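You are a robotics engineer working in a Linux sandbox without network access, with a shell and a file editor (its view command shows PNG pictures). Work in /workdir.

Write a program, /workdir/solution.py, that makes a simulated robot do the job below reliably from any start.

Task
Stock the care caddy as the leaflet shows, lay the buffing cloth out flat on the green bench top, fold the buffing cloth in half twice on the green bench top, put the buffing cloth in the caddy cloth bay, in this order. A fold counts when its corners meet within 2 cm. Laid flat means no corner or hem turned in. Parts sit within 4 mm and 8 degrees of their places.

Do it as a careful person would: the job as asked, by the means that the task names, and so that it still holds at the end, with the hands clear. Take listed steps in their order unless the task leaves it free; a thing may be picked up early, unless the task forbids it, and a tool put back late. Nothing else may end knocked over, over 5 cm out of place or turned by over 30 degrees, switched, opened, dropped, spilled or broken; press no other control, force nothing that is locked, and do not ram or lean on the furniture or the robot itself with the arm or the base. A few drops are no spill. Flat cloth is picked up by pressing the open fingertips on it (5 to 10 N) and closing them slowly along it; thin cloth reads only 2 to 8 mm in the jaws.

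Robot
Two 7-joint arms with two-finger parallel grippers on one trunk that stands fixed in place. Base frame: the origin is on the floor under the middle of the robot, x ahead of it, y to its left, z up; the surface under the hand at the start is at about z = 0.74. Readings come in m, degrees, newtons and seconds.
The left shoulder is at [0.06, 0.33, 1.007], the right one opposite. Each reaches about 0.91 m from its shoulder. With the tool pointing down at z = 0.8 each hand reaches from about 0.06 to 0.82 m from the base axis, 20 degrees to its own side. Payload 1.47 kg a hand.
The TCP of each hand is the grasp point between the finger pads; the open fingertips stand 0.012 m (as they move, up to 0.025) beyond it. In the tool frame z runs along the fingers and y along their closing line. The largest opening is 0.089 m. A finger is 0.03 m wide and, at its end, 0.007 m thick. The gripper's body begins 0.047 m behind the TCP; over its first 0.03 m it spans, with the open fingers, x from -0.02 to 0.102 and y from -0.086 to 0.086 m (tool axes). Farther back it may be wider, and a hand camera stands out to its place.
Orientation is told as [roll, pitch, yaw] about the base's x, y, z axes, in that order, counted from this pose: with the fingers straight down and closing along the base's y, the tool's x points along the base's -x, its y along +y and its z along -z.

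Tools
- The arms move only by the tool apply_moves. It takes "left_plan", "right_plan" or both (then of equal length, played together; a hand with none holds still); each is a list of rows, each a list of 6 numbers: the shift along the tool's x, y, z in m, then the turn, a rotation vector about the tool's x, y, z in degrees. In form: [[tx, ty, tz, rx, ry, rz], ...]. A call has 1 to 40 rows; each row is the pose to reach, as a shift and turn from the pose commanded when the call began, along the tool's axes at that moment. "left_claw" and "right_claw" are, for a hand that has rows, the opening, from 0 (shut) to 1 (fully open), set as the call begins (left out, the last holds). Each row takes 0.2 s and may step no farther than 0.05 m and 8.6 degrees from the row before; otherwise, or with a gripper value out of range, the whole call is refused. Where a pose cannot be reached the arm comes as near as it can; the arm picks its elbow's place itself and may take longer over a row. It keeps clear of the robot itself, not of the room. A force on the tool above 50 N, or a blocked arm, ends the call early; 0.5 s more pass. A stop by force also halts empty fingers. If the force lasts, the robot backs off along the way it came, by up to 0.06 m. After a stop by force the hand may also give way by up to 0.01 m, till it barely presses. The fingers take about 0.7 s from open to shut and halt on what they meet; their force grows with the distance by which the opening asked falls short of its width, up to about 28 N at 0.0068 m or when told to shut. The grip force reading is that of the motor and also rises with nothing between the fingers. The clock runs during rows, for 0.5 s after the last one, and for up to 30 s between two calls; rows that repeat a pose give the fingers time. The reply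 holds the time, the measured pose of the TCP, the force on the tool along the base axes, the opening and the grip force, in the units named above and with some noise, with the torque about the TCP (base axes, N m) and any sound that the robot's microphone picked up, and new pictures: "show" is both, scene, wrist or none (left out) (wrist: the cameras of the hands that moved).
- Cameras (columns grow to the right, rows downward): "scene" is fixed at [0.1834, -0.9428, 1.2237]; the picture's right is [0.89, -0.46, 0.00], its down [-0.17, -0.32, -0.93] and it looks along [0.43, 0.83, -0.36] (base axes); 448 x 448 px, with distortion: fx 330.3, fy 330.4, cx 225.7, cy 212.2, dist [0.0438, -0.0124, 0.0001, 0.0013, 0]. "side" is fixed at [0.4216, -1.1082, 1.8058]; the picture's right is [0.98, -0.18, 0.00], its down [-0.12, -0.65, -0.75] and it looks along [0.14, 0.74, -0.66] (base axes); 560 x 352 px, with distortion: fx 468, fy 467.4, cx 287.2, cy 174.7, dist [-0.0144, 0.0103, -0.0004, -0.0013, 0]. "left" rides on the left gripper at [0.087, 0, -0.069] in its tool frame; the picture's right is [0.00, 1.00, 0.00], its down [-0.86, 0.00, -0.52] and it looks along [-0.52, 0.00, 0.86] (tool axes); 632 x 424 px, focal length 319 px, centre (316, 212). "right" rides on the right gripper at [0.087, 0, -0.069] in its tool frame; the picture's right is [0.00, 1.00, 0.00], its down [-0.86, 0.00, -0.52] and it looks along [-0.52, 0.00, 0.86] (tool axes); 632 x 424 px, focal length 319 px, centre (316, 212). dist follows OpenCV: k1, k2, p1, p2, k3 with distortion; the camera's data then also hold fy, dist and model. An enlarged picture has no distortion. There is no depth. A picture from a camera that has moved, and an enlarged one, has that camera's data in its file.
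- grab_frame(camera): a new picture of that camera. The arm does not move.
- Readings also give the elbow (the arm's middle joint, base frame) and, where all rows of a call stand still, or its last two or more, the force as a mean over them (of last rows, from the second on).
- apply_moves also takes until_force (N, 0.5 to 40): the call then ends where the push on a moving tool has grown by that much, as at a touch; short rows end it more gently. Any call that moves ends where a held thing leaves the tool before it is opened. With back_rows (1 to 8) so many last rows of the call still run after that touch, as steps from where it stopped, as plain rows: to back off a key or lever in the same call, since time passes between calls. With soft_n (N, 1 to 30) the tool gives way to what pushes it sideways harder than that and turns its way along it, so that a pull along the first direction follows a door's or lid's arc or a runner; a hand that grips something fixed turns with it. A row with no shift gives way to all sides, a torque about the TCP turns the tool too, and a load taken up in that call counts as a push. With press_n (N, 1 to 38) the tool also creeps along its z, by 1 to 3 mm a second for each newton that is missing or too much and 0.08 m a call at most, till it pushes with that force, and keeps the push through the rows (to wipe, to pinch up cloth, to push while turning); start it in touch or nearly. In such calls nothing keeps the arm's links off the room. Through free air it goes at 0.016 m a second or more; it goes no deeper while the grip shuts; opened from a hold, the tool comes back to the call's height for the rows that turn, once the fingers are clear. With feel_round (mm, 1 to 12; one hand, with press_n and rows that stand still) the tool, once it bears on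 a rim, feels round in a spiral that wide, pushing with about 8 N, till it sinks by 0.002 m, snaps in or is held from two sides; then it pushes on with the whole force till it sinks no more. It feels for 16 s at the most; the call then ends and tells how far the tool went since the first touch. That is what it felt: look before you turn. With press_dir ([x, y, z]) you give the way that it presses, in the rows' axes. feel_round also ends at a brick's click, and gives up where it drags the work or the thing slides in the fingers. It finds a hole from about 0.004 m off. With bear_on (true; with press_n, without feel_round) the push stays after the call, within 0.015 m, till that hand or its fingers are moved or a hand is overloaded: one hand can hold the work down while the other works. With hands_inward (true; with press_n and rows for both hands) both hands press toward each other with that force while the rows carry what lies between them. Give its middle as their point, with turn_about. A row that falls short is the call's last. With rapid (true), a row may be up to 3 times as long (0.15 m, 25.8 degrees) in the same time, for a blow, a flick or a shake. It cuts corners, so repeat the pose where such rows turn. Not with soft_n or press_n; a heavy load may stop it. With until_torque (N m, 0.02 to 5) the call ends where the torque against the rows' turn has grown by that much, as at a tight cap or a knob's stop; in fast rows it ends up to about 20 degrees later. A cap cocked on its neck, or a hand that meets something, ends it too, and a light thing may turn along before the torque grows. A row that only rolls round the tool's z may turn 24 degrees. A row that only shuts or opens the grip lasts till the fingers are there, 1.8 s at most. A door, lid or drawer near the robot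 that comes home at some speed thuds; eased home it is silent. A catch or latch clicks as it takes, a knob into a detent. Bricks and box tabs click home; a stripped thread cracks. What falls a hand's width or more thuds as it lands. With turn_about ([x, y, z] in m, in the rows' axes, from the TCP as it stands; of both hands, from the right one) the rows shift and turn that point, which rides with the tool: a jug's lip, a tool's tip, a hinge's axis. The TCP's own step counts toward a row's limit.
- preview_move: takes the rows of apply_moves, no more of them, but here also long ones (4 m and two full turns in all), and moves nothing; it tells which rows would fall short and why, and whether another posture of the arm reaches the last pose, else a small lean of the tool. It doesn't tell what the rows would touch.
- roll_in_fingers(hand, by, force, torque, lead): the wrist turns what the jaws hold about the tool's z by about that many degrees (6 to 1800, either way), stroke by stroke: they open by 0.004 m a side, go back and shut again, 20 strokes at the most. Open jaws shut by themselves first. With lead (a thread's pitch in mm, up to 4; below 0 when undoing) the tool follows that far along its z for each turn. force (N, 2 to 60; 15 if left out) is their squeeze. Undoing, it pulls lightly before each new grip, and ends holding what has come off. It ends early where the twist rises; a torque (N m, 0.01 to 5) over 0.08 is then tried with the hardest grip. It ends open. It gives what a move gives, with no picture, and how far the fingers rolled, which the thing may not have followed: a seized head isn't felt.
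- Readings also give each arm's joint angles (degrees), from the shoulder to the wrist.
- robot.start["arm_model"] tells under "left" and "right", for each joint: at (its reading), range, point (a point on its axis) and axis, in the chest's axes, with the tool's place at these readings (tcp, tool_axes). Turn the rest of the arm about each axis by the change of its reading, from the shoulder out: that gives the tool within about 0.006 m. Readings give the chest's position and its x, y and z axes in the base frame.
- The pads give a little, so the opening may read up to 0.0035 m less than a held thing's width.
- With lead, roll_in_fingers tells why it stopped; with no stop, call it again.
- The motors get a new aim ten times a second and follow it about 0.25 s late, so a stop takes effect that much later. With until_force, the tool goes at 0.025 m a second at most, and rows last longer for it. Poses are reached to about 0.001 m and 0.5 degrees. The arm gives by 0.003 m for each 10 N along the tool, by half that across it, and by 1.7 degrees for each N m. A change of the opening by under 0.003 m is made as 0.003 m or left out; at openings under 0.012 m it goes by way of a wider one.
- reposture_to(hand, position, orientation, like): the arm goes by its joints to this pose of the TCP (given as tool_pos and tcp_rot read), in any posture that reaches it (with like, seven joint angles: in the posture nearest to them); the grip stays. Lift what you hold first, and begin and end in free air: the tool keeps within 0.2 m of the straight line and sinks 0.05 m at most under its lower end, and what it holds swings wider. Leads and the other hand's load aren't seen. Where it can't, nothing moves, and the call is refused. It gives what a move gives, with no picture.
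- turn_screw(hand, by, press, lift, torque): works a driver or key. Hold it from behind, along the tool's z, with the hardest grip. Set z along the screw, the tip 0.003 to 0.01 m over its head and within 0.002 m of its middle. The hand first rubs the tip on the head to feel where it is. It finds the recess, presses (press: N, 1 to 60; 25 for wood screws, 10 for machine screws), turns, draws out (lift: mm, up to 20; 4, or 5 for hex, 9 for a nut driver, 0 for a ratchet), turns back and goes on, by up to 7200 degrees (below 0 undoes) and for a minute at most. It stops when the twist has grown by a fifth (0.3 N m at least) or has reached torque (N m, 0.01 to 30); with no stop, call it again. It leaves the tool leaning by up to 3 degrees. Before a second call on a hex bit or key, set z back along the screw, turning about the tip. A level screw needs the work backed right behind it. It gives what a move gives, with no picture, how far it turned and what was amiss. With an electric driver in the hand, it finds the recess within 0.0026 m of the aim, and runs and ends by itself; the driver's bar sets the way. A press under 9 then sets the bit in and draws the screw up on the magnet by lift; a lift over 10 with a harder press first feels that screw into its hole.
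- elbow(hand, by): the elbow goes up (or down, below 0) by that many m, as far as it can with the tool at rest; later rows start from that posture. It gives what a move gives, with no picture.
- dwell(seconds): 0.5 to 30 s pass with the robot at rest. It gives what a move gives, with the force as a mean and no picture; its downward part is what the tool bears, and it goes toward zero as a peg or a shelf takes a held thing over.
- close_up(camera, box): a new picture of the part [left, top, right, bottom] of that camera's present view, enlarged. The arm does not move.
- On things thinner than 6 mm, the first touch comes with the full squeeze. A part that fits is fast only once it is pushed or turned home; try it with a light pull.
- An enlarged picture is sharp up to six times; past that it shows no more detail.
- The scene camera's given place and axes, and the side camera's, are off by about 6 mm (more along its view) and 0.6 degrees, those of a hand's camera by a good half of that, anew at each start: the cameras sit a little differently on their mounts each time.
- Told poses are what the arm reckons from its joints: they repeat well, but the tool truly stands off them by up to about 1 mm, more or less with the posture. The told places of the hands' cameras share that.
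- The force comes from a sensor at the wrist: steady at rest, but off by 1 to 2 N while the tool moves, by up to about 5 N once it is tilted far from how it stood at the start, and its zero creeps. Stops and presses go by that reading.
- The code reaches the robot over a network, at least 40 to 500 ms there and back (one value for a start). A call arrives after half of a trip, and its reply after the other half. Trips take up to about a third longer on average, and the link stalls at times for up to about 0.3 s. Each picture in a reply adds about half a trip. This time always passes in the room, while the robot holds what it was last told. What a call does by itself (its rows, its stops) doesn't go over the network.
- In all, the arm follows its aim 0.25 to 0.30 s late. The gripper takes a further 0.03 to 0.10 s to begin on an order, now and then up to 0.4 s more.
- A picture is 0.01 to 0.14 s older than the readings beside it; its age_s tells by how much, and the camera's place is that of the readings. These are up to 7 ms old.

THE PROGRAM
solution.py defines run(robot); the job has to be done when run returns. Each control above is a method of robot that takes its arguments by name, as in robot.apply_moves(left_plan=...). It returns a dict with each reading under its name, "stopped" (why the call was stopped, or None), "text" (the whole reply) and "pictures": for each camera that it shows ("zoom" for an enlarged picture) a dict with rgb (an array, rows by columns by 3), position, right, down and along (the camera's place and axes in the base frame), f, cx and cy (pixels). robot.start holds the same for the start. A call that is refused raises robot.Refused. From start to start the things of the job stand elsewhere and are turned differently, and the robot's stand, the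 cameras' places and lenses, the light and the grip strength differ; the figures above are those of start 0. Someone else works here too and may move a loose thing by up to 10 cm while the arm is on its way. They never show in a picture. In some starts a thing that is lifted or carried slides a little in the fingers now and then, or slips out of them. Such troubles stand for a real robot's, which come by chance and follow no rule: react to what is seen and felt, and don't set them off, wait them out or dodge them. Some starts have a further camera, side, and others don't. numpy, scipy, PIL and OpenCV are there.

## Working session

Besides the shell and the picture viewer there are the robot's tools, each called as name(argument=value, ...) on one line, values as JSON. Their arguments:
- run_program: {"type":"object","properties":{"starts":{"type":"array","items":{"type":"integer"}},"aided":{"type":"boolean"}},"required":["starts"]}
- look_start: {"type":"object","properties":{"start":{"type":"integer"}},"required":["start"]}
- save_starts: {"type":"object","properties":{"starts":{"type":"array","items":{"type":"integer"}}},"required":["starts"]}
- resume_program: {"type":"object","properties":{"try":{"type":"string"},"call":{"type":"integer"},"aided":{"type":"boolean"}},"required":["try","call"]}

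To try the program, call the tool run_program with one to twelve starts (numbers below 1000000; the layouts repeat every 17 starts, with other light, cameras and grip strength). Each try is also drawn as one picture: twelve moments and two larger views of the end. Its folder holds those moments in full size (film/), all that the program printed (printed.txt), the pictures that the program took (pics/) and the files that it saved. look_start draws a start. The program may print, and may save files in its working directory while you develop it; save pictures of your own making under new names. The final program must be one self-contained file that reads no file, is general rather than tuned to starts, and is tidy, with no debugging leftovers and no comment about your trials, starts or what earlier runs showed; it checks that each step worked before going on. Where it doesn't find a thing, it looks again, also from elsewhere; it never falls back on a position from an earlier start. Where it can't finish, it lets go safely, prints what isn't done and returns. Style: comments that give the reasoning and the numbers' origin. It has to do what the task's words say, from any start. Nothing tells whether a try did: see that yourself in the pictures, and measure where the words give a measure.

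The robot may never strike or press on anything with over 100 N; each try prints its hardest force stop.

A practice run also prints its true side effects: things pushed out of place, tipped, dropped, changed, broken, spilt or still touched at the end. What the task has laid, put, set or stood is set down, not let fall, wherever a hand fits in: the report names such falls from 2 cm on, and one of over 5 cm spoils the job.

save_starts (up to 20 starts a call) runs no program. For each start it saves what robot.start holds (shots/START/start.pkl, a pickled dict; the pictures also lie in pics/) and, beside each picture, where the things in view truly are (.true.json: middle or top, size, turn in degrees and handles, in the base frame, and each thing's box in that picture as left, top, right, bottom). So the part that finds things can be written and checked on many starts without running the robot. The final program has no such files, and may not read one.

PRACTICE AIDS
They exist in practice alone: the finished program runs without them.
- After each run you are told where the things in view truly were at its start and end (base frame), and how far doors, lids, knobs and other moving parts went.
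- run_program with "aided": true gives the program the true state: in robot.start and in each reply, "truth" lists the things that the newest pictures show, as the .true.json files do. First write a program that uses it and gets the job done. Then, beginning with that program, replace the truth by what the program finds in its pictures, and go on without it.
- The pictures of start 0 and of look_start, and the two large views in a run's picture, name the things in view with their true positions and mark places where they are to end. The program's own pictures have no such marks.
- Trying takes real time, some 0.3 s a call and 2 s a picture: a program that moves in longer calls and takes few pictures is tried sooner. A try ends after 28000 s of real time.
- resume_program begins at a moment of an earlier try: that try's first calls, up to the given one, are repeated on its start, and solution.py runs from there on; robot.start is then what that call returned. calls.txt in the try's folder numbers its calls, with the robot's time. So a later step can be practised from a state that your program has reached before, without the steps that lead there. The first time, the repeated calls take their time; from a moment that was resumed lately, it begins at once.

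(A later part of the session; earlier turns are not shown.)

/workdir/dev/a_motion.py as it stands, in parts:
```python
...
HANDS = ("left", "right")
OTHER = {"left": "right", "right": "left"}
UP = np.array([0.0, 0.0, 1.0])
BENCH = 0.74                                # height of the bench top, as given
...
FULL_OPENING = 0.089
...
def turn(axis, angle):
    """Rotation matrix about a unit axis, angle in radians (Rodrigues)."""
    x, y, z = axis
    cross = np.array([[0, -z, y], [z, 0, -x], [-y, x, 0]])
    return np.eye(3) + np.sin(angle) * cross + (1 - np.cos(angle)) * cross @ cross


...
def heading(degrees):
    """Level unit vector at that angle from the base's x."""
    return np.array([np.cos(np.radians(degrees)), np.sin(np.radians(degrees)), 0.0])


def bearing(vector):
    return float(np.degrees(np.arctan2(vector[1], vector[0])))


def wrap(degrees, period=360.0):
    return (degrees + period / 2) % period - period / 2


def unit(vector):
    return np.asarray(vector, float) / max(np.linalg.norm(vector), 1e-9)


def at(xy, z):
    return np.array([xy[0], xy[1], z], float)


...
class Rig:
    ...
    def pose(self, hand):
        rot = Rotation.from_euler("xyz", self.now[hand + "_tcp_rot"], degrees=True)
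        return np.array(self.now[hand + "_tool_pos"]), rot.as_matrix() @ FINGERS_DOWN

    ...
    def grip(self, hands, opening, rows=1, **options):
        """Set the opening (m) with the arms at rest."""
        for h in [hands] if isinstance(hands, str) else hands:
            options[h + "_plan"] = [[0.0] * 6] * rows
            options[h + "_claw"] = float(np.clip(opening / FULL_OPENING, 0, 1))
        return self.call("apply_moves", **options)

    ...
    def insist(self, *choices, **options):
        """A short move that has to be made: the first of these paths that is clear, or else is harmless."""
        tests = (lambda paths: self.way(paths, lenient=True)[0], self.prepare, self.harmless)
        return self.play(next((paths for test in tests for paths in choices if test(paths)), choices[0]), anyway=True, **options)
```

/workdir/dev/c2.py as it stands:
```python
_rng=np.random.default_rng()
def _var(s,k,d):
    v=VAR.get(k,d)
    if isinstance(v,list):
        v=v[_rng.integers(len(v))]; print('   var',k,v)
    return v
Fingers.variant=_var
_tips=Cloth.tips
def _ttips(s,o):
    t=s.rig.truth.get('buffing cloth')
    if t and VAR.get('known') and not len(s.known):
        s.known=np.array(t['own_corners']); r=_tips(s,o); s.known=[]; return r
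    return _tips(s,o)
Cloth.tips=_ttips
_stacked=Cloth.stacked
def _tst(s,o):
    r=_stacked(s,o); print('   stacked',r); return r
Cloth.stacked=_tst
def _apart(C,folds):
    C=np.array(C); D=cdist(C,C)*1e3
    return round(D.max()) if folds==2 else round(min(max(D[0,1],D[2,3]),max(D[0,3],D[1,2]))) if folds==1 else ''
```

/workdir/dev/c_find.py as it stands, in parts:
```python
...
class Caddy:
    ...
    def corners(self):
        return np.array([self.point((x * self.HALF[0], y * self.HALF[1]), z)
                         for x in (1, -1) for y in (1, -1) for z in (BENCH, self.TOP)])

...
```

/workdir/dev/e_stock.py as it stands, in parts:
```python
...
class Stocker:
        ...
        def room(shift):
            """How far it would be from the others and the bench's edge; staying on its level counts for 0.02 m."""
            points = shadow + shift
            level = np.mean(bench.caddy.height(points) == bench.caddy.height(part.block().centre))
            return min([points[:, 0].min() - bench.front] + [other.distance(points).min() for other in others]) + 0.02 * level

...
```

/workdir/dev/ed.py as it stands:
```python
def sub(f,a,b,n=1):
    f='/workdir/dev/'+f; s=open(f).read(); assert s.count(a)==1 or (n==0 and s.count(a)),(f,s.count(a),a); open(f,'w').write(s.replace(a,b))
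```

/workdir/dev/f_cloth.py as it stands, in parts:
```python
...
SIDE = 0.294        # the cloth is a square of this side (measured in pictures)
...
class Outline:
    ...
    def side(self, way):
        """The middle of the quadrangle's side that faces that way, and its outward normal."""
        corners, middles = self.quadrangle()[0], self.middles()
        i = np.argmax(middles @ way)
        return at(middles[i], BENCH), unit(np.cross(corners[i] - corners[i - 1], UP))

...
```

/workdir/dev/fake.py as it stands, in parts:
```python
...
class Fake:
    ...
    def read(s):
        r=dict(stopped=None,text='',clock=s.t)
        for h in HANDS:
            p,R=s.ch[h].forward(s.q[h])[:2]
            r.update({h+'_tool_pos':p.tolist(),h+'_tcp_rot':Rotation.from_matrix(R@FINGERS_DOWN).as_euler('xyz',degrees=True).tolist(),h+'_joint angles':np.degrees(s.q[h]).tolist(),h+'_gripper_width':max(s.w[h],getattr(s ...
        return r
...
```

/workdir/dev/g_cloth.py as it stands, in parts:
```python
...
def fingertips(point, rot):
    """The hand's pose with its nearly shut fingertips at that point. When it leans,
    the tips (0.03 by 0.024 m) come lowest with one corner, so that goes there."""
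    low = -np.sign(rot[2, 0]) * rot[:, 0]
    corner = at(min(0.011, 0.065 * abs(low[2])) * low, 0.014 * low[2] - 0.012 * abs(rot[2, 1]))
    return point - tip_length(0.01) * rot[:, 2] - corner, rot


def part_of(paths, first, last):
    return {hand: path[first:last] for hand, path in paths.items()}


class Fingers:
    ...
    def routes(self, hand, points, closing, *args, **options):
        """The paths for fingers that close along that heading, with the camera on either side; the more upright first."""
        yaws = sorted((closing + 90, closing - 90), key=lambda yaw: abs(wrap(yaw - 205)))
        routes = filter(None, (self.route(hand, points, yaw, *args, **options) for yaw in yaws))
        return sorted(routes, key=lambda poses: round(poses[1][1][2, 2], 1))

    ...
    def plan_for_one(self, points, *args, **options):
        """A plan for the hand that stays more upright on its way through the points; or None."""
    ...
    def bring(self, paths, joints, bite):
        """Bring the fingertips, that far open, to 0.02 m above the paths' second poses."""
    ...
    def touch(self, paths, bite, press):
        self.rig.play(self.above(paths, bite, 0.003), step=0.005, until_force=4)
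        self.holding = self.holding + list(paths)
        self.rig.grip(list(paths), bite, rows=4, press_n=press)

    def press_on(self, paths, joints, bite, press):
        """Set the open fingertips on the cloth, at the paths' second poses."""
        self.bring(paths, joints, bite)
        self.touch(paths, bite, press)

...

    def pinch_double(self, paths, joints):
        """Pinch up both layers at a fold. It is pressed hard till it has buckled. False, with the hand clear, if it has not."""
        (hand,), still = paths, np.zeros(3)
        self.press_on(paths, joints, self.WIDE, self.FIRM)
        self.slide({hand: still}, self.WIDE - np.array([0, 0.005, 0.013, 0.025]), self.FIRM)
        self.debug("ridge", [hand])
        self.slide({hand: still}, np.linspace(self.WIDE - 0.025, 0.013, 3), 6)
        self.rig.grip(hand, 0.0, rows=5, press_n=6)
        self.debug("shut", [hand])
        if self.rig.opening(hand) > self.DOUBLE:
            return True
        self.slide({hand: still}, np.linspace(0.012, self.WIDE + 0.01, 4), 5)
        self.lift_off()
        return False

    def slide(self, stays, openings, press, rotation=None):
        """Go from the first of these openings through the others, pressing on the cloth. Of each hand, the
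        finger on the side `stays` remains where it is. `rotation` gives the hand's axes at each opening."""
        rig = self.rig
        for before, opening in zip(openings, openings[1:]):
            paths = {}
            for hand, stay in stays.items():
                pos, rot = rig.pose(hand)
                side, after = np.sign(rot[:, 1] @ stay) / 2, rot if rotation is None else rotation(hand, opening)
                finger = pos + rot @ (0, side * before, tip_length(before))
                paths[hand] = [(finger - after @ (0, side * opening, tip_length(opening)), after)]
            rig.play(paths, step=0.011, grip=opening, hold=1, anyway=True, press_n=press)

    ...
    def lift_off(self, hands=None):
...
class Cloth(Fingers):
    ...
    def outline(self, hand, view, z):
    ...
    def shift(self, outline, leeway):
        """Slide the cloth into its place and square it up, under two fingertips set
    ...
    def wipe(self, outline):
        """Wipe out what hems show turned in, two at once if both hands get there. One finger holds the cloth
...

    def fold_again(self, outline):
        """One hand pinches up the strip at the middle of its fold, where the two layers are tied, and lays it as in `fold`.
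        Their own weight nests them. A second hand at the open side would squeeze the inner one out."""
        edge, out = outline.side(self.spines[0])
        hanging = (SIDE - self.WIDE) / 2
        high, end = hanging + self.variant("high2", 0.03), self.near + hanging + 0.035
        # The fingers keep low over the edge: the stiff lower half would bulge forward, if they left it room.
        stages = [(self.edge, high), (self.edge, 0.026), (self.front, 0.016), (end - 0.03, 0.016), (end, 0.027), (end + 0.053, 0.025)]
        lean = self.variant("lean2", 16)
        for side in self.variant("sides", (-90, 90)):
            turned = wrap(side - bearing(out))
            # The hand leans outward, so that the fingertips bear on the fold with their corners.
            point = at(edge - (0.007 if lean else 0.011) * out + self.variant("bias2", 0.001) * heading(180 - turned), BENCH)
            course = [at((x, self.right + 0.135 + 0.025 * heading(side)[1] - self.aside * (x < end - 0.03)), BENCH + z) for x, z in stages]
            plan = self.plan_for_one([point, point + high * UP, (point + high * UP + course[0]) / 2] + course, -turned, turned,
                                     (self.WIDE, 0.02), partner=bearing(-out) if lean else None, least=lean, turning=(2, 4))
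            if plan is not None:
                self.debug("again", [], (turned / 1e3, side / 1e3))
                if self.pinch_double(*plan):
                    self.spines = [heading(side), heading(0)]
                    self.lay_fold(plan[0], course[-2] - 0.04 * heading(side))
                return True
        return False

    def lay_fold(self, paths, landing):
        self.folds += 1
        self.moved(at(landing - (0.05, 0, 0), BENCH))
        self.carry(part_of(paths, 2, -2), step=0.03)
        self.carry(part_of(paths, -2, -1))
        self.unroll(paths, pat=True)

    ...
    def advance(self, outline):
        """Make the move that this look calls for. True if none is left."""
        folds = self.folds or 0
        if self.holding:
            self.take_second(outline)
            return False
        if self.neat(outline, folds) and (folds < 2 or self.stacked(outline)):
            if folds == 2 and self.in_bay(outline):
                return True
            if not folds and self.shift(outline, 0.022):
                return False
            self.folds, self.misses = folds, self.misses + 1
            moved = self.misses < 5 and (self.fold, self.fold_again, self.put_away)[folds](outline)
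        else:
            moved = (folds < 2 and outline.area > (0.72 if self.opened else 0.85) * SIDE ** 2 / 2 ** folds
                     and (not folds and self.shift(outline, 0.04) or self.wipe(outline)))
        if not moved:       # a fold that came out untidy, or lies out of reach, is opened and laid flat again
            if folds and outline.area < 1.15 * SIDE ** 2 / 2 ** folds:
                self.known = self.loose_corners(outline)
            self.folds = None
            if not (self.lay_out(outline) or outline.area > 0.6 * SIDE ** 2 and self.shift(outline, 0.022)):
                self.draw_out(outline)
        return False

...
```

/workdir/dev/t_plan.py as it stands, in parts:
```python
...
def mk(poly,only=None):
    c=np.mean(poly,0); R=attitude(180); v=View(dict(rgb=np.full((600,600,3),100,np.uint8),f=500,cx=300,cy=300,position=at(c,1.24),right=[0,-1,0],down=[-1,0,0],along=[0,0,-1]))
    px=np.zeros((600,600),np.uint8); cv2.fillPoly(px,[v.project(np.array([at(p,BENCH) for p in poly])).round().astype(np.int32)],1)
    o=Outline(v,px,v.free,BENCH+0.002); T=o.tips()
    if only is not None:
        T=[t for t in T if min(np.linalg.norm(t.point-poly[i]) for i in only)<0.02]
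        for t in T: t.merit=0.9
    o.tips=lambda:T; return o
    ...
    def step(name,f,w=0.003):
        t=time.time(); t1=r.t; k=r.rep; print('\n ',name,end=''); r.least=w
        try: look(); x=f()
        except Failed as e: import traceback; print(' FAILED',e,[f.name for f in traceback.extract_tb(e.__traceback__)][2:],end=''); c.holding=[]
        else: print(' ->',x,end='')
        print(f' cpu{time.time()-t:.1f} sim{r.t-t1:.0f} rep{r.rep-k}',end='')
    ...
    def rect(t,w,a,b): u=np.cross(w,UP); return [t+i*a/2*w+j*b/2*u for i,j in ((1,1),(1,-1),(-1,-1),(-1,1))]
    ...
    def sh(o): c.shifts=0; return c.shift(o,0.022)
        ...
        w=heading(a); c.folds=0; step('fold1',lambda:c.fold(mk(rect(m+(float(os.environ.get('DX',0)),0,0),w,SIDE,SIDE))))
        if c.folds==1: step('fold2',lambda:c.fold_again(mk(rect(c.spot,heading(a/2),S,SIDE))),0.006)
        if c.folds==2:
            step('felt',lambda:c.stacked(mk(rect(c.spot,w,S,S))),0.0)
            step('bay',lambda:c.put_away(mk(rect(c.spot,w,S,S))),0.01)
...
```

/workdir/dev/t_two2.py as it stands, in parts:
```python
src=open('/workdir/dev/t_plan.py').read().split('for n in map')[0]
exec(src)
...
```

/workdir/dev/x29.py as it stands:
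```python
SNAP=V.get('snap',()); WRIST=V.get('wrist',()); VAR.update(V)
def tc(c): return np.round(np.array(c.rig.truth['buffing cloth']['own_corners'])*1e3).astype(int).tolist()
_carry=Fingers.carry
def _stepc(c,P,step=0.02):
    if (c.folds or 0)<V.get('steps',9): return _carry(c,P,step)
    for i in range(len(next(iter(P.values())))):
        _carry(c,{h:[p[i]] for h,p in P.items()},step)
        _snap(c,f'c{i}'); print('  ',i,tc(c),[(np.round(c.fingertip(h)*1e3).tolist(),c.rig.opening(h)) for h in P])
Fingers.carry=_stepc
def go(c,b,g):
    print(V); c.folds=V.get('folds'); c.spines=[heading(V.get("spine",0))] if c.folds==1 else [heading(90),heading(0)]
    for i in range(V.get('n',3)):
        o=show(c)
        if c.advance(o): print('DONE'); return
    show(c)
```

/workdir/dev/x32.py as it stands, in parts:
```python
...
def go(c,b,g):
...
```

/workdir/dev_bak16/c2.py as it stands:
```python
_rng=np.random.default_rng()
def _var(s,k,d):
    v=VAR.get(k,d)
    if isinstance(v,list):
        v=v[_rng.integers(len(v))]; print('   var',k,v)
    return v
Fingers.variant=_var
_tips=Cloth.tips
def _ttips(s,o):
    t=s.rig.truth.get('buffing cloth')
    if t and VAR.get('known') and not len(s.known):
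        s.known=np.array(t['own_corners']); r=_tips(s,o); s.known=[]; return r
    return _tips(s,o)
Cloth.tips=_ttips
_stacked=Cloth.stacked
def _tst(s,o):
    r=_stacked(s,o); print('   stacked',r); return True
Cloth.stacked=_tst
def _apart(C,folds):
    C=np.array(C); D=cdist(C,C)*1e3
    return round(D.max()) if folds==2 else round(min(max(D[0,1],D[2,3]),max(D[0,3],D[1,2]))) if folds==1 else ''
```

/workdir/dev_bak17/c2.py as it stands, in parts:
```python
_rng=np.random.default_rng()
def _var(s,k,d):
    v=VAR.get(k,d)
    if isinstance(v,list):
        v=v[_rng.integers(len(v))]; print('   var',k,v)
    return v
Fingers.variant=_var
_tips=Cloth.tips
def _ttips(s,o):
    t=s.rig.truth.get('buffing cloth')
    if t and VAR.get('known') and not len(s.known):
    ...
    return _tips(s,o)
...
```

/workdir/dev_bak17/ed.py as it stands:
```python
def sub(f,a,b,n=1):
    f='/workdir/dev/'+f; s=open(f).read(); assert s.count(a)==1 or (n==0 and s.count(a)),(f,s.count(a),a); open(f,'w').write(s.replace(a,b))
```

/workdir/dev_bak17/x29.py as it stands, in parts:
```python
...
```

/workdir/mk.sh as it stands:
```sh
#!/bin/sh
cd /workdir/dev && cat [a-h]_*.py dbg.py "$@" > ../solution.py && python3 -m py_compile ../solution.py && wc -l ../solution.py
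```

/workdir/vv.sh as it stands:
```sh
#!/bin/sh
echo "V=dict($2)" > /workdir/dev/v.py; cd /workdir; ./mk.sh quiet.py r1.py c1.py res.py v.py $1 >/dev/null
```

View /workdir/v/a.png

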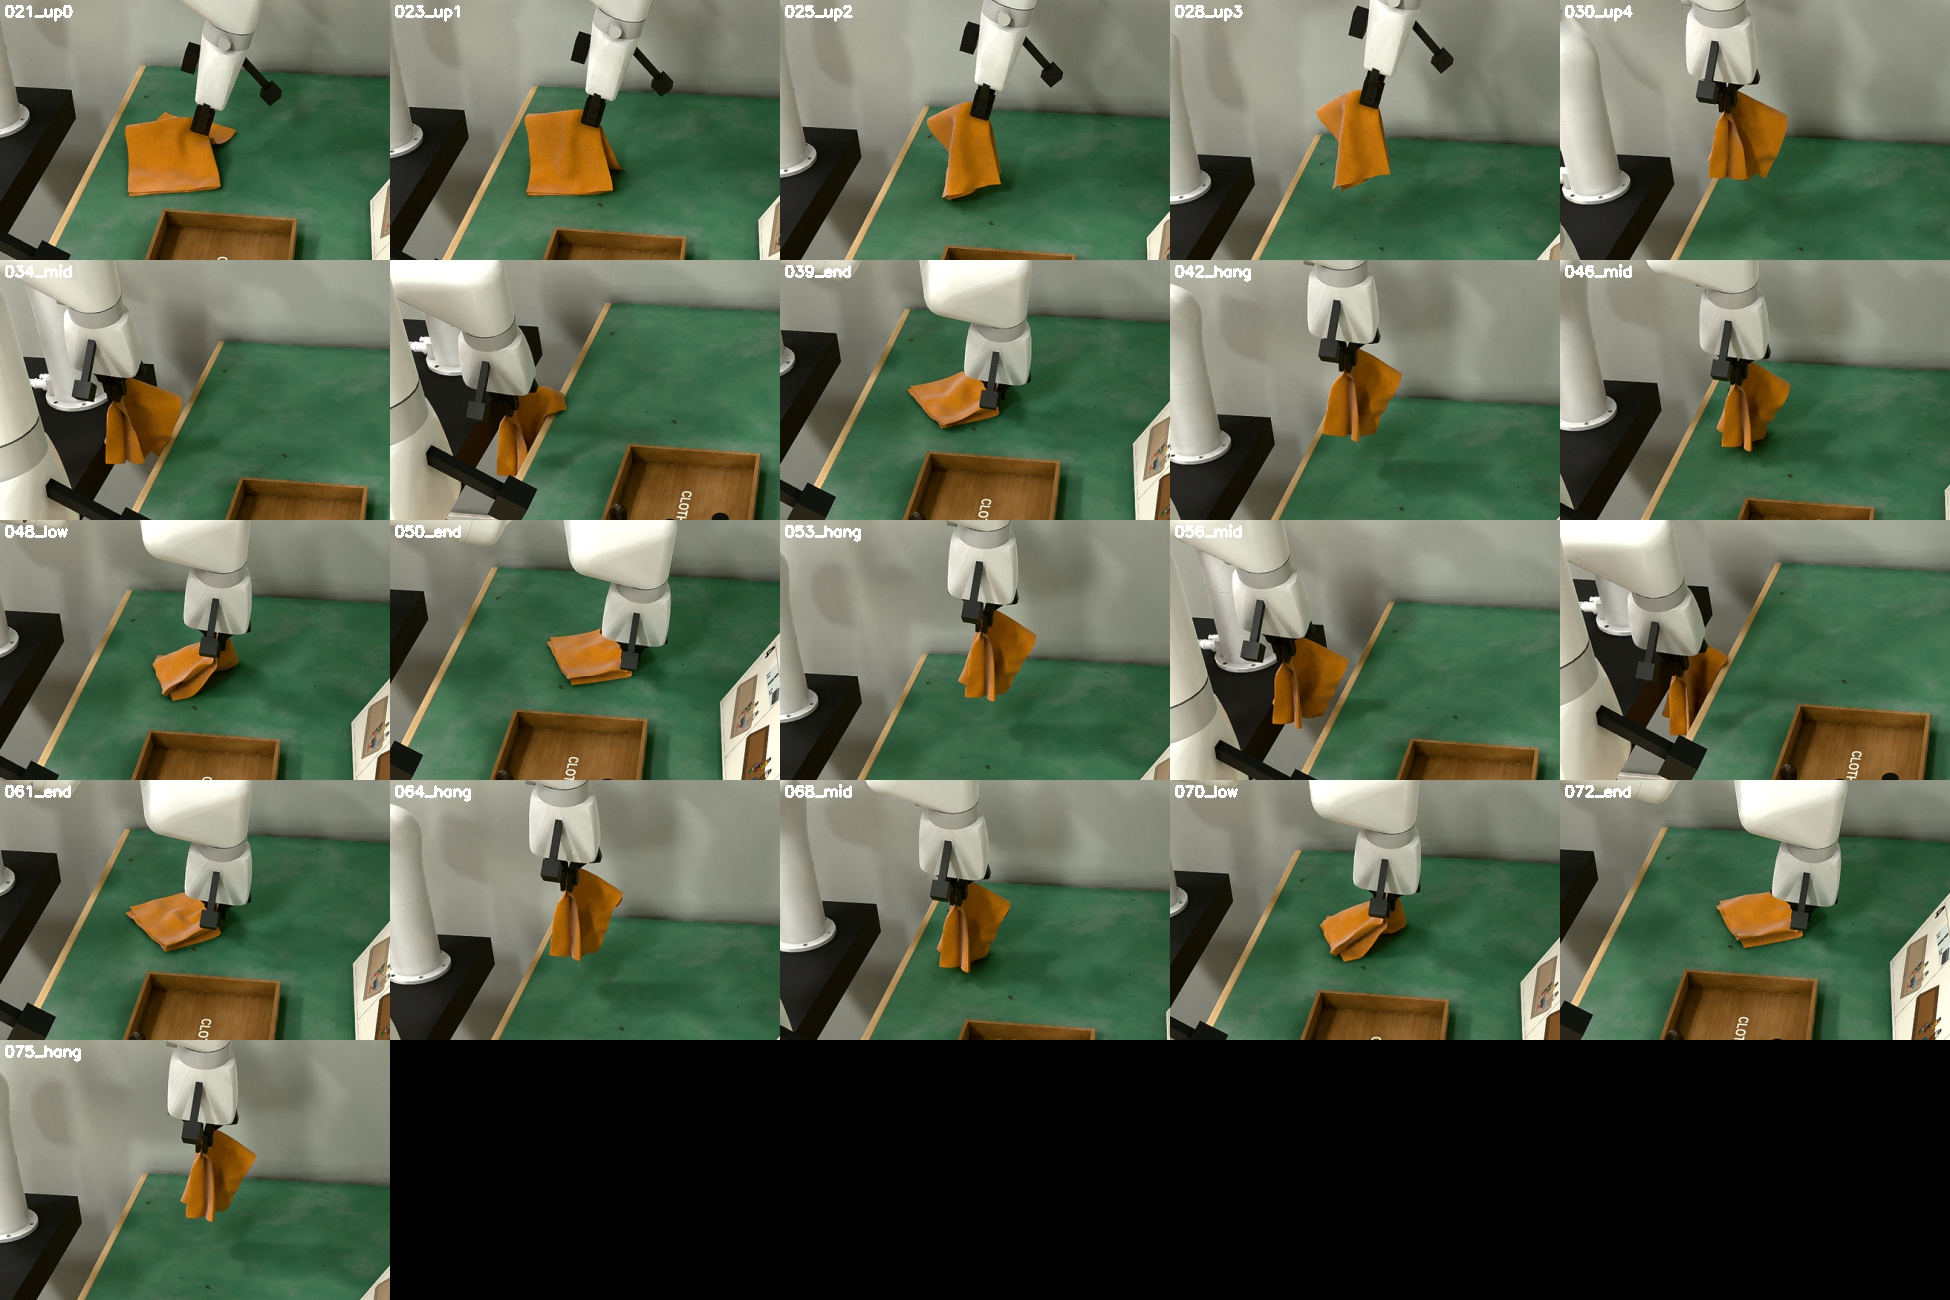

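```bash
cd /workdir && grep -n "def shift" -A36 dev_bak16/g_cloth.py | cut -d- -f2- ; grep -n "def advance" -A26 dev_bak16/g_cloth.py | cut -d- -f2-; cat dev/f_cloth.py
```

```text
660:    def shift(self, outline, leeway):
        """Slide the cloth into its place and square it up, under two fingertips set wide apart. False if it is there, give or take
        the leeway (twice that toward the open sides). Once folded, it is turned end on, so that the hands can take it side by side."""
        centre, size, angle = cv2.minAreaRect(outline.points.astype(np.float32))
        turned = -wrap(angle + 90 * (size[1] > size[0]), 180) if self.folds == 1 else -wrap(angle, 90)
        off = np.array([outline.points.min(0) + SIDE / 2, outline.points.max(0) - SIDE / 2]) - self.middle[:2]
        if self.shifts > 2 or off[0].min() > -leeway and off[1].max() < 2 * leeway and (self.folds != 1 or abs(turned) < 20):
            return False
        centre, opening = at(centre, BENCH), 0.07
        way = unit(self.middle - centre)
        # They stand ahead of its middle, so that most of it is pulled.
        for ahead, closing in itertools.product((0,) if self.folds else (0.06, 0), (90 - turned / 2, -turned / 2)):
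            points = [centre + ahead * way, self.middle + turn(UP, np.radians(turned)) @ (ahead * way)]
            plan = self.plan_for_one(points, closing, turned, (opening, opening), turning=(1, 2))
            if plan is not None:
                (hand, (_, start, end)), = plan[0].items()
                self.debug("shift", [], self.middle - centre, (turned / 1e3,))
                self.spot, self.shifts = self.middle, self.shifts + 1
                self.spines = [turn(UP, np.radians(turned)) @ spine for spine in self.spines]
                self.press_on(*plan, bite=opening, press=5)
                self.rig.go(hand, self.rig.pose(hand)[0] + end[0] - start[0], end[1], step=0.01, degrees=3, anyway=True, press_n=5)
                self.lift_off()
                return True
        return False

    def wipe(self, outline):
        """Wipe out what hems show turned in, two at once if both hands get there. One finger holds the cloth
        down; the other goes outward as the hand opens, meets the hem and pushes it over. That draws ridges
        out too. False if nothing shows but where it was wiped in vain, or if it was twice in a row."""
        vain = [places for places, area in self.wiped if outline.area < area + 0.015 * SIDE ** 2]
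        flaps = [(point, way) for point, way in outline.flaps()
                 if len(vain) < 2 and all(np.linalg.norm(point - outline.middle - place) > 0.05 for place in sum(vain, []))]
        options = [dict(zip(HANDS, pair)) for pair in itertools.permutations(flaps[:4], 2) if pair[0][0][1] > pair[1][0][1] + 0.17]
        options += [{hand: flap} for flap in flaps for hand in HANDS[::-1]]
        openings = (0.013, 0.033, 0.052, 0.068, 0.08, FULL_OPENING)
        for aside, strokes in itertools.product((0, 35, -35), options):
            routes = {hand: self.routes(hand, [at(point + by * heading(way + aside), BENCH) for by in (0, 0.038)], way + aside,
803:    def advance(self, outline):
        """Make the move that this look calls for. True if none is left."""
        folds = self.folds or 0
        if self.holding:
            self.take_second(outline)
            return False
        if self.neat(outline, folds) and (folds < 2 or self.stacked(outline)):
            if folds == 2 and self.in_bay(outline):
                return True
            if folds < 2 and self.shift(outline, 0.022):
                return False
            self.folds, self.misses = folds, self.misses + 1
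            moved = self.misses < 5 and (self.fold if folds < 2 else self.put_away)(outline)
        else:
            moved = (folds < 2 and outline.area > (0.72 if self.opened else 0.85) * SIDE ** 2 / 2 ** folds
                     and (not folds and self.shift(outline, 0.04) or self.wipe(outline)))
        if not moved:       # a fold that came out untidy, or lies out of reach, is opened and laid flat again
            if folds and outline.area < 1.15 * SIDE ** 2 / 2 ** folds:
                self.known = self.loose_corners(outline)
            self.folds = None
            if not (self.lay_out(outline) or outline.area > 0.6 * SIDE ** 2 and self.shift(outline, 0.022)):
                self.draw_out(outline)
        return False

    def stow(self):
        for _ in range(self.variant("rounds", 60)):
            try:


# ---------------------------------------------------------------------------
# The cloth as seen from above
# ---------------------------------------------------------------------------
SIDE = 0.294        # the cloth is a square of this side (measured in pictures)


def cross2(a, b):
    return a[..., 0] * b[..., 1] - a[..., 1] * b[..., 0]


class Tip:
    """A point that sticks out of the outline. `inward` halves its angle, and
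    `merit` is near 1 for one of the cloth's own corners that lies flat and alone."""

    def __init__(self, point, inward, angle, merit):
        self.point, self.inward, self.angle, self.merit = point, inward, angle, merit


class Outline:
    """The cloth's outline on the level z: `points` run round it 1 mm apart, counter-clockwise."""

    CELL = 0.001

    def __init__(self, view, pixels, mask, z):
        self.view, self.pixels, self.z = view, pixels, z
        self.sight = cv2.erode(mask, np.ones((5, 5)), borderValue=0)
        rim = max(cv2.findContours(pixels, cv2.RETR_EXTERNAL, cv2.CHAIN_APPROX_NONE)[0], key=len)[:, 0]
        self.whole = view.sample(self.sight, rim).min() > 0.5
        points = ndimage.gaussian_filter1d(view.onto(rim, z)[:, :2], 1.0, axis=0, mode="wrap")
        self.area = cross2(points, np.roll(points, -1, 0)).sum() / 2
        points, self.area = points[::1 if self.area > 0 else -1], abs(self.area)
        closed = np.vstack([points, points[:1]])
        run = np.r_[0, np.cumsum(np.linalg.norm(np.diff(closed, axis=0), axis=1))]
        steps = np.arange(0, run[-1], self.CELL)
        self.points = np.stack([np.interp(steps, run, closed[:, i]) for i in (0, 1)], 1)
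        self.middle = at((self.points.min(0) + self.points.max(0)) / 2, z)
        moments = cv2.moments(self.points.astype(np.float32) * 1000)
        self.centre = np.array([moments["m10"] / moments["m00"] / 1000, moments["m01"] / moments["m00"] / 1000, z])

    @staticmethod
    def orange(view):
        return (view.hue > 14) & (view.hue < 40) & (view.saturation > 0.52)

    @staticmethod
    def paint(view, mask, wood):
        """The cloth's pixels, or None. Its rounded edges shine pale, so the orange is grown by a little
        into whatever is redder than green. The caddy's `wood` has the same hue, but not half the colour."""
        red, green, blue = cv2.split(view.smooth)
        orange = Outline.orange(view) & (mask > 0.5)
        pure = orange & (view.saturation > 0.8) & (red - blue > 0.9)
        if not pure.any():
            return None
        colour = (red - blue) / np.median((red - blue)[pure])
        orange &= (colour > 0.2) & (~wood | ((view.saturation > 0.7) & (colour > 0.55)))
        orange = cv2.morphologyEx(orange.astype(np.uint8), cv2.MORPH_OPEN, np.ones((3, 3)))
        reach = 2 * int(view.f / 110) + 1
        pixels = orange | (cv2.dilate(orange, np.ones((reach, reach))) & (red > 1.1 * green) & (colour > 0.1) & (mask > 0.5) & ~wood)
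        pixels = cv2.morphologyEx(pixels, cv2.MORPH_CLOSE, np.ones((reach, reach)))     # over the shade in a crease
        count, labels, stats, _ = cv2.connectedComponentsWithStats(pixels)
        if count < 2 or stats[1:, cv2.CC_STAT_AREA].max() < (view.f / 15) ** 2:
            return None
        return ndimage.binary_fill_holes(labels == 1 + np.argmax(stats[1:, cv2.CC_STAT_AREA])).astype(np.uint8)

    def covers(self, points):
        return self.view.sample(self.pixels.astype(np.float32), self.view.project(points))

    def bite(self, point, closing, opening):
        """The place nearest to the point where fingers that close along that heading
        stand wholly on the cloth (they are 7 mm thick and 30 mm wide); or None."""
        along, across = (opening / 2 + 0.011) * heading(closing), heading(closing + 90)
        probes = np.array([a * along + b * across for a, b in
                           ((1, 0.005), (1, -0.005), (-1, 0.005), (-1, -0.005), (0, 0.015), (0, -0.015))])
        places = at(point, self.z) + level_grid((-0.07, -0.07), (0.07, 0.07), 0.0015, 0).reshape(-1, 3)
        places = places[self.covers(places[:, None] + probes).min(1) > 0.5]
        return places[np.argmin(np.linalg.norm(places - point, axis=1))] if len(places) else None

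    def creased(self, point, radius=0.018):
        """The share of the cloth round this point that is a hem or crease lying over other cloth. There
        the brightness changes by over 3 % in a millimetre; on smooth cloth by half that at most."""
        patch = self.view.project(point + level_grid((-radius,) * 2, (radius,) * 2, 0.0005, 0))
        bright = cv2.GaussianBlur(self.view.sample(self.view.log, patch)[..., :2].mean(2), (0, 0), 1.4)
        inner = cv2.erode(self.view.sample(self.pixels, patch), cv2.getStructuringElement(cv2.MORPH_ELLIPSE, (13, 13)))
        return ((np.hypot(*np.gradient(bright)) > 0.015) * inner).sum() / max(inner.sum(), 400)

    def seams(self):
        """The points (0.7 mm apart) where a hem or a ridge shows within the outline. A hem is a line of 1 to 2 mm
        that is a few per cent darker or paler; summed over 20 mm, it stands well out of the grain."""
        cell = 0.0007
        grid = level_grid(self.points.min(0), self.points.max(0), cell, self.z)
        pixels = self.view.project(grid)
        inside = self.view.sample(self.pixels * self.sight, pixels) > 0.99
        depth = cv2.distanceTransform(np.pad(inside, 1).astype(np.uint8), cv2.DIST_L2, 3)[1:-1, 1:-1] * cell
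        bright = self.view.sample(self.view.log, pixels)[..., :2].mean(2)
        inner = (depth > 0.003).astype(np.float32)
        fine, coarse = (cv2.GaussianBlur(bright * inner, (0, 0), s) / (cv2.GaussianBlur(inner, (0, 0), s) + 1e-6) for s in (1, 3))
        normals = np.array([heading(angle) for angle in range(0, 180, 12)])
        offsets, lines = np.indices((31, 31)).transpose(1, 2, 0) - 15, []
        for normal in normals[:, :2]:
            kernel = np.exp(-(offsets @ normal) ** 2 / 1.2 - cross2(offsets, normal) ** 2 / 128)
            lines.append(np.abs(cv2.filter2D((fine - coarse) * inner, -1, kernel / kernel.sum())))
        strength = np.max(lines, 0) * (depth > 0.006)
        grain = np.median(strength[depth > 0.006])
        labels, count = ndimage.label(strength > 2.1 * grain, np.ones((3, 3)))
        found = np.r_[False, ndimage.maximum(strength, labels, np.arange(1, count + 1)) > 3.2 * grain][labels]
        return grid[found]

    def flaps(self):
        """Where a hem may lie turned in, the likeliest first: near each corner and the middle of each side, a point
        0.018 m within the seams there (room for two fingertips), and the heading outward across them."""
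        seams, flaps = self.seams(), []
        corners = np.c_[cv2.boxPoints(cv2.minAreaRect(self.points.astype(np.float32))), np.full(4, self.z)]
        for site, radius in [(c, 0.1) for c in corners] + [(m, 0.075) for m in (corners + np.roll(corners, 1, 0)) / 2]:
            near = seams[np.linalg.norm(seams - site, axis=1) < radius]
            if len(near) > 200:
                middle = near.mean(0)
                along, way = np.linalg.svd(near - middle, full_matrices=False)[2][:2]
                way *= np.sign(way @ (middle - self.centre))
                lane = near[np.abs((near - middle) @ along) < 0.018] - middle
                if len(lane):
                    flaps.append((len(near) * radius ** 3, middle + (np.percentile(lane @ way, 3) - 0.018) * way, bearing(way)))
        return [flap for _, *flap in sorted(flaps, key=lambda f: -f[0])]

    def tips(self):
        """Every bulge of the outline. An own corner has straight hems that meet sharply at a
        right angle, and no crease close by; where a fold ends, the outline is rounded."""
        points, count = self.points, len(self.points)
        back, ahead = np.roll(points, 9, 0) - points, np.roll(points, -9, 0) - points
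        angles = np.degrees(np.arctan2(cross2(ahead, back), (ahead * back).sum(1))) % 360
        sharpest = (angles == ndimage.minimum_filter1d(angles, 17, mode="wrap")) & (angles < 152)
        tips = []
        clear = self.view.sample(self.sight, self.view.project(np.c_[points, np.full(count, self.z)])) > 0.99
        for i in np.flatnonzero(sharpest & ndimage.minimum_filter1d(clear, 21, mode="wrap")):
            ways, feet, bends = [], [], []
            for sense in (1, -1):
                hem = points[(i + sense * np.arange(3, 20)) % count]
                _, spread, axes = np.linalg.svd(hem - hem.mean(0))
                ways.append(axes[0] * np.sign(axes[0] @ (hem[-1] - hem[0])))
                feet.append(hem.mean(0))
                bends.append(spread[1] / np.sqrt(len(hem)))
            angle = np.degrees(np.arctan2(cross2(*ways), ways[0] @ ways[1])) % 360
            inward = at(turn(UP, np.radians(angle / 2))[:2, :2] @ ways[0], 0)
            meet = feet[0] + ways[0] * cross2(feet[1] - feet[0], ways[1]) / max(cross2(*ways), 0.2)
            blunt = np.linalg.norm(points - meet, axis=1).min()
            creased = self.creased(at(points[i], self.z) + 0.018 * inward)
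            merit = np.exp(-((angle - 90) / 25) ** 2 - (max(blunt - 0.0012, 0) / 0.0015) ** 2
                           - (max(bends) / 0.0008) ** 2 - (creased / 0.15) ** 2)
            tip = Tip(at(meet if blunt < 0.003 else points[i], self.z), inward, angle, merit)
            tip.info = blunt, max(bends), creased
            tips.append(tip)
        return tips

    def middles(self):
        """The middles of the quadrangle's sides; each lies before the corner of the same number."""
        corners = self.quadrangle()[0]
        return (corners + np.roll(corners, 1, 0)) / 2

    def side(self, way):
        """The middle of the quadrangle's side that faces that way, and its outward normal."""
        corners, middles = self.quadrangle()[0], self.middles()
        i = np.argmax(middles @ way)
        return at(middles[i], BENCH), unit(np.cross(corners[i] - corners[i - 1], UP))

    def quadrangle(self):
        """The four corners of the quadrangle that follows the outline best, in its
        order, and how far from it the outline strays at most."""
        hull = cv2.convexHull(self.points.astype(np.float32))
        corners = cv2.boxPoints(cv2.minAreaRect(hull)).astype(float)
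        corners = corners[::1 if cross2(corners[1] - corners[0], corners[2] - corners[1]) > 0 else -1]
        for _ in range(3):
            ways = np.array([unit(b - a) for a, b in zip(corners, np.roll(corners, -1, 0))])
            nearest = np.argmin(np.abs(cross2(ways, self.points[:, None] - corners)), 1)
            if np.bincount(nearest, minlength=4).min() < 20:
                return np.c_[corners, np.full(4, self.z)], 1.0
            lines = [cv2.fitLine(self.points[nearest == k].astype(np.float32) * 1000, cv2.DIST_HUBER, 0, 0.01, 0.01)[:, 0]
                     for k in range(4)]
            corners = np.array([a[2:] + a[:2] * cross2(b[2:] - a[2:], b[:2]) / cross2(a[:2], b[:2])
                                for a, b in zip(np.roll(lines, 1, 0), lines)], float) / 1000
        ways = np.array([unit(b - a) for a, b in zip(corners, np.roll(corners, -1, 0))])
        stray = np.abs(cross2(ways, self.points[:, None] - corners)).min(1).max()
        missing = np.linalg.norm(self.points[:, None] - corners, axis=2).min(0).max()
        return np.c_[corners, np.full(4, self.z)], max(stray, missing)
```

```bash
cd /workdir/dev && cat > /tmp/e2.py <<'EOF'
exec(open('/workdir/dev/ed.py').read())
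s=open('g_cloth.py').read()
def cut(a,b,new):
    global s
    i=s.index(a); j=s.index(b,i); s=s[:i]+new+s[j:]
cut('    def pinch_double(','    def slide(','''    def pinch_double(self, paths, joints, first):
        """Take both layers of the strip by its middle line. The first hand pinches at the fold, which ties the two, pressing hard till
        they have buckled. Raised a little, the strip stands up as a level ridge, one layer nested in the other. The other hand
        closes on that in the air: on the bench it would draw in more of the upper layer. False, with the hands clear, if it fails."""
        rig, second, still = self.rig, OTHER[first], {first: np.zeros(3)}
        self.bring(paths, joints, self.WIDE)
        self.touch({first: paths[first]}, self.WIDE, self.FIRM)
        self.slide(still, self.WIDE - np.array([0, 0.005, 0.013, 0.025]), self.FIRM)
        self.debug("ridge", [first])
        self.slide(still, np.linspace(self.WIDE - 0.025, 0.013, 3), 6)
        rig.grip(first, 0.0, rows=5, press_n=6)
        self.debug("shut", [first])
        if rig.opening(first) < self.DOUBLE:
            self.slide(still, np.linspace(0.012, self.WIDE + 0.01, 4), 5)
            self.lift_off()
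            return False
        rig.insist({second: [(paths[second][2][0] + 0.05 * UP, paths[second][2][1])]}, grip=FULL_OPENING)
        rig.insist({first: paths[first][2:3]}, step=0.015)
        self.debug("tent", [first])
        self.holding = list(HANDS)
        for hand in (second, first):
            # A pleat that props the jaws open is doubled in itself. Let go, it springs into a plain one.
            if rig.opening(hand) > self.variant("propped", 0.006):
                rig.grip(hand, FULL_OPENING if hand == second else 0.05, rows=2)
                rig.insist({hand: [(paths[hand][2][0] - self.variant("deeper", 0.008) * UP * (hand == second or 0.5), paths[hand][2][1])]}, step=0.02)
                self.debug("astride", [hand])
                rig.grip(hand, 0.03, rows=1)
                rig.grip(hand, 0.0, rows=3)
                self.debug("shut", [hand])
        return True

''')
cut('    def shift(','    def wipe(','''    def shift(self, outline, leeway):
        """Slide the cloth into its place and square it up, under two fingertips set wide apart. False if it is there, give or take
        the leeway (twice that toward the open sides). Once folded, it is turned with its fold to the right, so that the hands can
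        take it side by side, and its loose corners will lie away from the bottles."""
        centre, _, angle = cv2.minAreaRect(outline.points.astype(np.float32))
        turned = wrap(self.variant("face", -90) - bearing(outline.side(self.spines[0])[1])) if self.folds else -wrap(angle, 90)
        off = np.array([outline.points.min(0) + SIDE / 2, outline.points.max(0) - SIDE / 2]) - self.middle[:2]
        if self.shifts > 2 or off[0].min() > -leeway and off[1].max() < 2 * leeway and (not self.folds or abs(turned) < 20):
            return False
        centre, opening = at(centre, BENCH), 0.07
        way = unit(self.middle - centre)
        # They stand ahead of its middle, so that most of it is pulled.
        for ahead, closing in itertools.product((0,) if self.folds else (0.06, 0), (90 - turned / 2, -turned / 2)):
            points = [centre + ahead * way, self.middle + turn(UP, np.radians(turned)) @ (ahead * way)]
            plan = self.plan_for_one(points, closing, turned, (opening, opening), turning=(1, 2))
            if plan is not None:
                (hand, (_, start, end)), = plan[0].items()
                self.debug("shift", [], self.middle - centre, (turned / 1e3,))
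                self.spot, self.shifts = self.middle, self.shifts + 1
                self.spines = [turn(UP, np.radians(turned)) @ spine for spine in self.spines]
                self.press_on(*plan, bite=opening, press=5)
                self.rig.go(hand, self.rig.pose(hand)[0] + end[0] - start[0], end[1], step=0.01, degrees=3, anyway=True, press_n=5)
                self.lift_off()
                return True
        return False

''')
cut('    def fold_again(','    def lay_fold(','''    def fold_again(self, outline):
        """The strip is taken by its middle line too, and laid as in `fold`. The hands are so close that their wrists lean apart."""
        hanging, tent = (SIDE - self.WIDE) / 2, self.variant("tent", 0.06)
        high, end = hanging + 0.03, self.near + hanging + 0.015
        # The fingers keep low over the edge: the stiff lower half would bulge forward, if they left it room.
        stages = [(self.edge, high), (self.edge, 0.026), (self.front, 0.016), (end - 0.03, 0.016), (end, 0.027), (end + 0.053, 0.025)]
        first = "left" if self.spines[0][1] > 0 else "right"
        ends = {first: outline.side(self.spines[0])[0], OTHER[first]: outline.side(-self.spines[0])[0]}
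        line = unit(ends["left"] - ends["right"])
        # The leaning fingertips bear on the first fold with their corners. The half that will
        # lie beneath is given a little more, which it takes up in the bend at the fingertips.
        left, right = (ends[hand] - side * (0.007 if hand == first else self.variant("inset2", 0.012)) * line for hand, side in zip(HANDS, (1, -1)))
        centre, half = (left + right) / 2 + self.variant("bias2", 0.003) * np.cross(UP, line), np.linalg.norm(left - right) / 2
        course = [at((x, self.right + 0.03 + half - self.aside * (x < end - 0.03)), BENCH + z) for x, z in stages]
        course = [centre, centre + tent * UP, centre + high * UP] + course
        across, turned = [line] * 3 + [heading(90)] * len(stages), wrap(90 - bearing(line))
        points = {hand: [point + side * way for point, way in zip(course, across)] for hand, side in zip(HANDS, (half, -half))}
        points[OTHER[first]][0] = points[OTHER[first]][1]
        for least in (16, 20, 26):
            plan = self.plan({hand: self.routes(hand, points[hand], -turned, turned, (self.WIDE, 0.02), partner - turned, least, (3, 4))
                              for hand, partner in zip(HANDS, (-90, 90))})
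            if plan is not None:
                self.debug("again", [], (turned / 1e3, least / 1e3))
                if self.pinch_double(*plan, first):
                    self.spines = [heading(90 if first == "left" else -90), heading(0)]
                    self.lay_fold(part_of(plan[0], 1, None), course[-2])
                return True
        return False

''')
s=s.replace("""            if not folds and self.shift(outline, 0.022):
                return False
            self.folds, self.misses""","""            if folds < 2 and self.shift(outline, 0.022):
                return False
            self.folds, self.misses""")
open('g_cloth.py','w').write(s)
sub('t_plan.py',"""        if c.folds==1: step('fold2',lambda:c.fold_again(mk(rect(c.spot,heading(a/2),S,SIDE))),0.006)""",
"""        if c.folds==1:
            step('turn',lambda:sh(mk(rect(c.spot,heading(a/2),S,SIDE))))
            step('fold2',lambda:c.fold_again(mk(rect(m,heading(90+a/2),S,SIDE))),0.005)""")
EOF
python3 /tmp/e2.py && cd /workdir && ./mk.sh && (W=f A="[0,-16]" python3 dev/t_plan.py 7 10 12 > /tmp/o1 2>&1 & W=f A="[0,16]" python3 dev/t_plan.py 15 0 1 > /tmp/o2 2>&1; wait; cat /tmp/o1 /tmp/o2 | grep -v "felt\|bay\|fold1")
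```

```text
2936 ../solution.py

start 7 0.278 0.114 [ 0.745 -0.06  -0.007]
  turn view r [ 0.02 -0.07]  shift [-90] -> True cpu0.7 sim23 rep0
  fold2 view r [ 0.03 -0.08]  again [0, 16]   r:yaw90 ln16 sw-1   l:yaw270 ln16 sw-11   l:yaw270 ln16 sw-19 r:yaw90 ln16 sw1 -> True cpu1.6 sim43 rep1
  turn view r [ 0.02 -0.07]  shift [-82] -> True cpu0.5 sim22 rep0
  fold2 view r [ 0.02 -0.07]  again [8, 16]   r:yaw82 ln16 sw2   l:yaw262 ln16 sw-23   l:yaw270 ln16 sw-31 r:yaw90 ln16 sw2 -> True cpu1.2 sim45 rep1
start 10 0.428 0.014 [ 0.885 -0.14   0.232]
  turn view r [0.02 0.01]  shift [-90] -> True cpu0.9 sim33 rep3
  fold2 view r [-0.06 -0.03]  again [0, 16]   r:yaw90 ln16 sw-1   l:yaw270 ln16 sw-55   l:yaw270 ln16 sw-59 r:yaw90 ln16 sw0 -> True cpu1.5 sim52 rep3
  turn view r [0.02 0.01]  shift [-82] -> True cpu1.0 sim30 rep2
  fold2 view r [-0.06 -0.03]  again [8, 16]   r:yaw82 ln16 sw-1   l:yaw262 ln16 sw-53   l:yaw270 ln16 sw-57 r:yaw90 ln16 sw-0 -> True cpu1.7 sim52 rep3
start 12 0.278 0.214 [0.72  0.064 0.314]
  turn view r [ 0.02 -0.15]  shift [-90] -> True cpu2.2 sim31 rep2
  fold2 view r [-0.06 -0.11]  again [0, 16]   BOXED left
   BOXED left
   r:yaw90 ln26 sw-2   l:yaw270 ln16 sw-29   l:yaw270 ln16 sw-42 r:yaw90 ln16 sw4 -> True cpu1.9 sim61 rep6
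  turn view r [ 0.02 -0.15]  shift [-82] -> True cpu2.4 sim30 rep2
  fold2 view r [ 0.02 -0.15]  again [8, 16]   r:yaw82 ln26 sw1   l:yaw262 ln16 sw-26   l:yaw270 ln16 sw-37 r:yaw90 ln16 sw3 -> True cpu2.9 sim50 rep2
start 15 0.228 0.064 [0.654 0.028 0.105]
  turn view r [ 0.02 -0.07]  shift [-90] -> True cpu0.7 sim23 rep0
  fold2 view r [ 0.03 -0.08]  again [0, 16]   r:yaw90 ln16 sw-1   l:yaw270 ln16 sw-26   l:yaw270 ln16 sw-37 r:yaw90 ln16 sw2 -> True cpu1.4 sim44 rep1
  turn view r [ 0.02 -0.07]  shift [-98] -> True cpu0.5 sim23 rep0
  fold2 view r [ 0.03 -0.08]  again [-8, 16]   r:yaw98 ln16 sw-1   l:yaw278 ln16 sw-25   l:yaw270 ln16 sw-30 r:yaw90 ln16 sw2 -> True cpu1.2 sim44 rep1
start 0 0.278 0.014 [ 0.762 -0.12   0.247]
  turn view r [ 0.03 -0.08]  shift [-90] -> True cpu0.5 sim24 rep0
  fold2 view r [ 0.03 -0.08]  again [0, 16]   r:yaw90 ln16 sw-1   l:yaw270 ln16 sw-27   l:yaw270 ln16 sw-37 r:yaw90 ln16 sw1 -> True cpu1.1 sim43 rep1
  turn view r [ 0.03 -0.08]  shift [-98] -> True cpu0.5 sim24 rep0
  fold2 view r [ 0.03 -0.08]  again [-8, 16]   r:yaw98 ln16 sw-1   l:yaw278 ln16 sw-14   l:yaw270 ln16 sw-22 r:yaw90 ln16 sw1 -> True cpu1.1 sim44 rep1
start 1 0.378 0.014 [ 0.827 -0.004  0.382]
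  turn view r [ 0.03 -0.08]  shift [-90] -> True cpu0.5 sim23 rep0
  fold2 view r [0.02 0.01]  again [0, 16]   r:yaw90 ln16 sw-1   l:yaw270 ln16 sw-29   l:yaw270 ln16 sw-50 r:yaw90 ln16 sw1 -> True cpu1.5 sim46 rep2
  turn view r [ 0.03 -0.08]  shift [-98] -> True cpu0.5 sim24 rep0
  fold2 view r [0.02 0.01]  again [-8, 16]   r:yaw98 ln16 sw-1   l:yaw278 ln16 sw-28   l:yaw270 ln16 sw-49 r:yaw90 ln16 sw1 -> True cpu1.5 sim47 rep2
```

```bash
cd /workdir && ./vv.sh "x29.py c2.py" "truth=30,steps=2,n=1,folds=1,spine=90,face=90,snap=('tent','astride','shut'),wrist=('astride',)"
```

```text
(no output)
```

resume_program(try="107_start75", call=257, aided=true)

```text
start 75: the program ran to its end; ended at 517 s after 50 calls; force stops 0; side effects: none; picture: runs/119_start75/film.png
truly, at the start (base frame, m): guitar polish bottle middle [0.365, -0.163, 0.796], turned -120.0 degrees; lemon oil bottle middle [0.333, -0.273, 0.789], turned 77.0 degrees; fret paste tin middle [0.32, 0.146, 0.753], turned -50.0 degrees; string cleaner stick middle [0.285, -0.28, 0.78], turned -107.0 degrees; fret eraser middle [0.343, -0.029, 0.754], turned 161.0 degrees; dusting brush middle [0.342, 0.026, 0.79], turned -79.0 degrees; buffing cloth middle [0.458, 0.246, 0.763], its own corners [[0.409, 0.25, 0.741], [0.428, 0.142, 0.741], [0.392, 0.236, 0.796], [0.547, 0.356, 0.741]], 23% lying open; green bench top top [0.678, 0.135, 0.74], turned 90.0 degrees; caddy cloth bay top [0.532, -0.036, 0.746], turned 90.0 degrees; care caddy middle [0.532, -0.102, 0.757], turned -90.0 degrees; care kit leaflet middle [0.841, -0.05, 0.873], turned -89.0 degrees
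truly, at the end (base frame, m): guitar polish bottle middle [0.598, -0.23, 0.804], turned -121.0 degrees; lemon oil bottle middle [0.598, -0.162, 0.797], turned 136.0 degrees; fret paste tin middle [0.531, -0.231, 0.775], turned 43.0 degrees; string cleaner stick middle [0.536, -0.161, 0.788], turned 173.0 degrees; fret eraser middle [0.467, -0.229, 0.774], turned 90.0 degrees; dusting brush middle [0.473, -0.16, 0.798], turned -80.0 degrees; buffing cloth middle [0.389, 0.226, 0.744], its own corners [[0.299, 0.182, 0.741], [0.297, 0.191, 0.741], [0.299, 0.191, 0.744], [0.303, 0.183, 0.748]], 27% lying open; green bench top top [0.678, 0.135, 0.74], turned 90.0 degrees; caddy cloth bay top [0.532, -0.036, 0.746], turned 90.0 degrees
```

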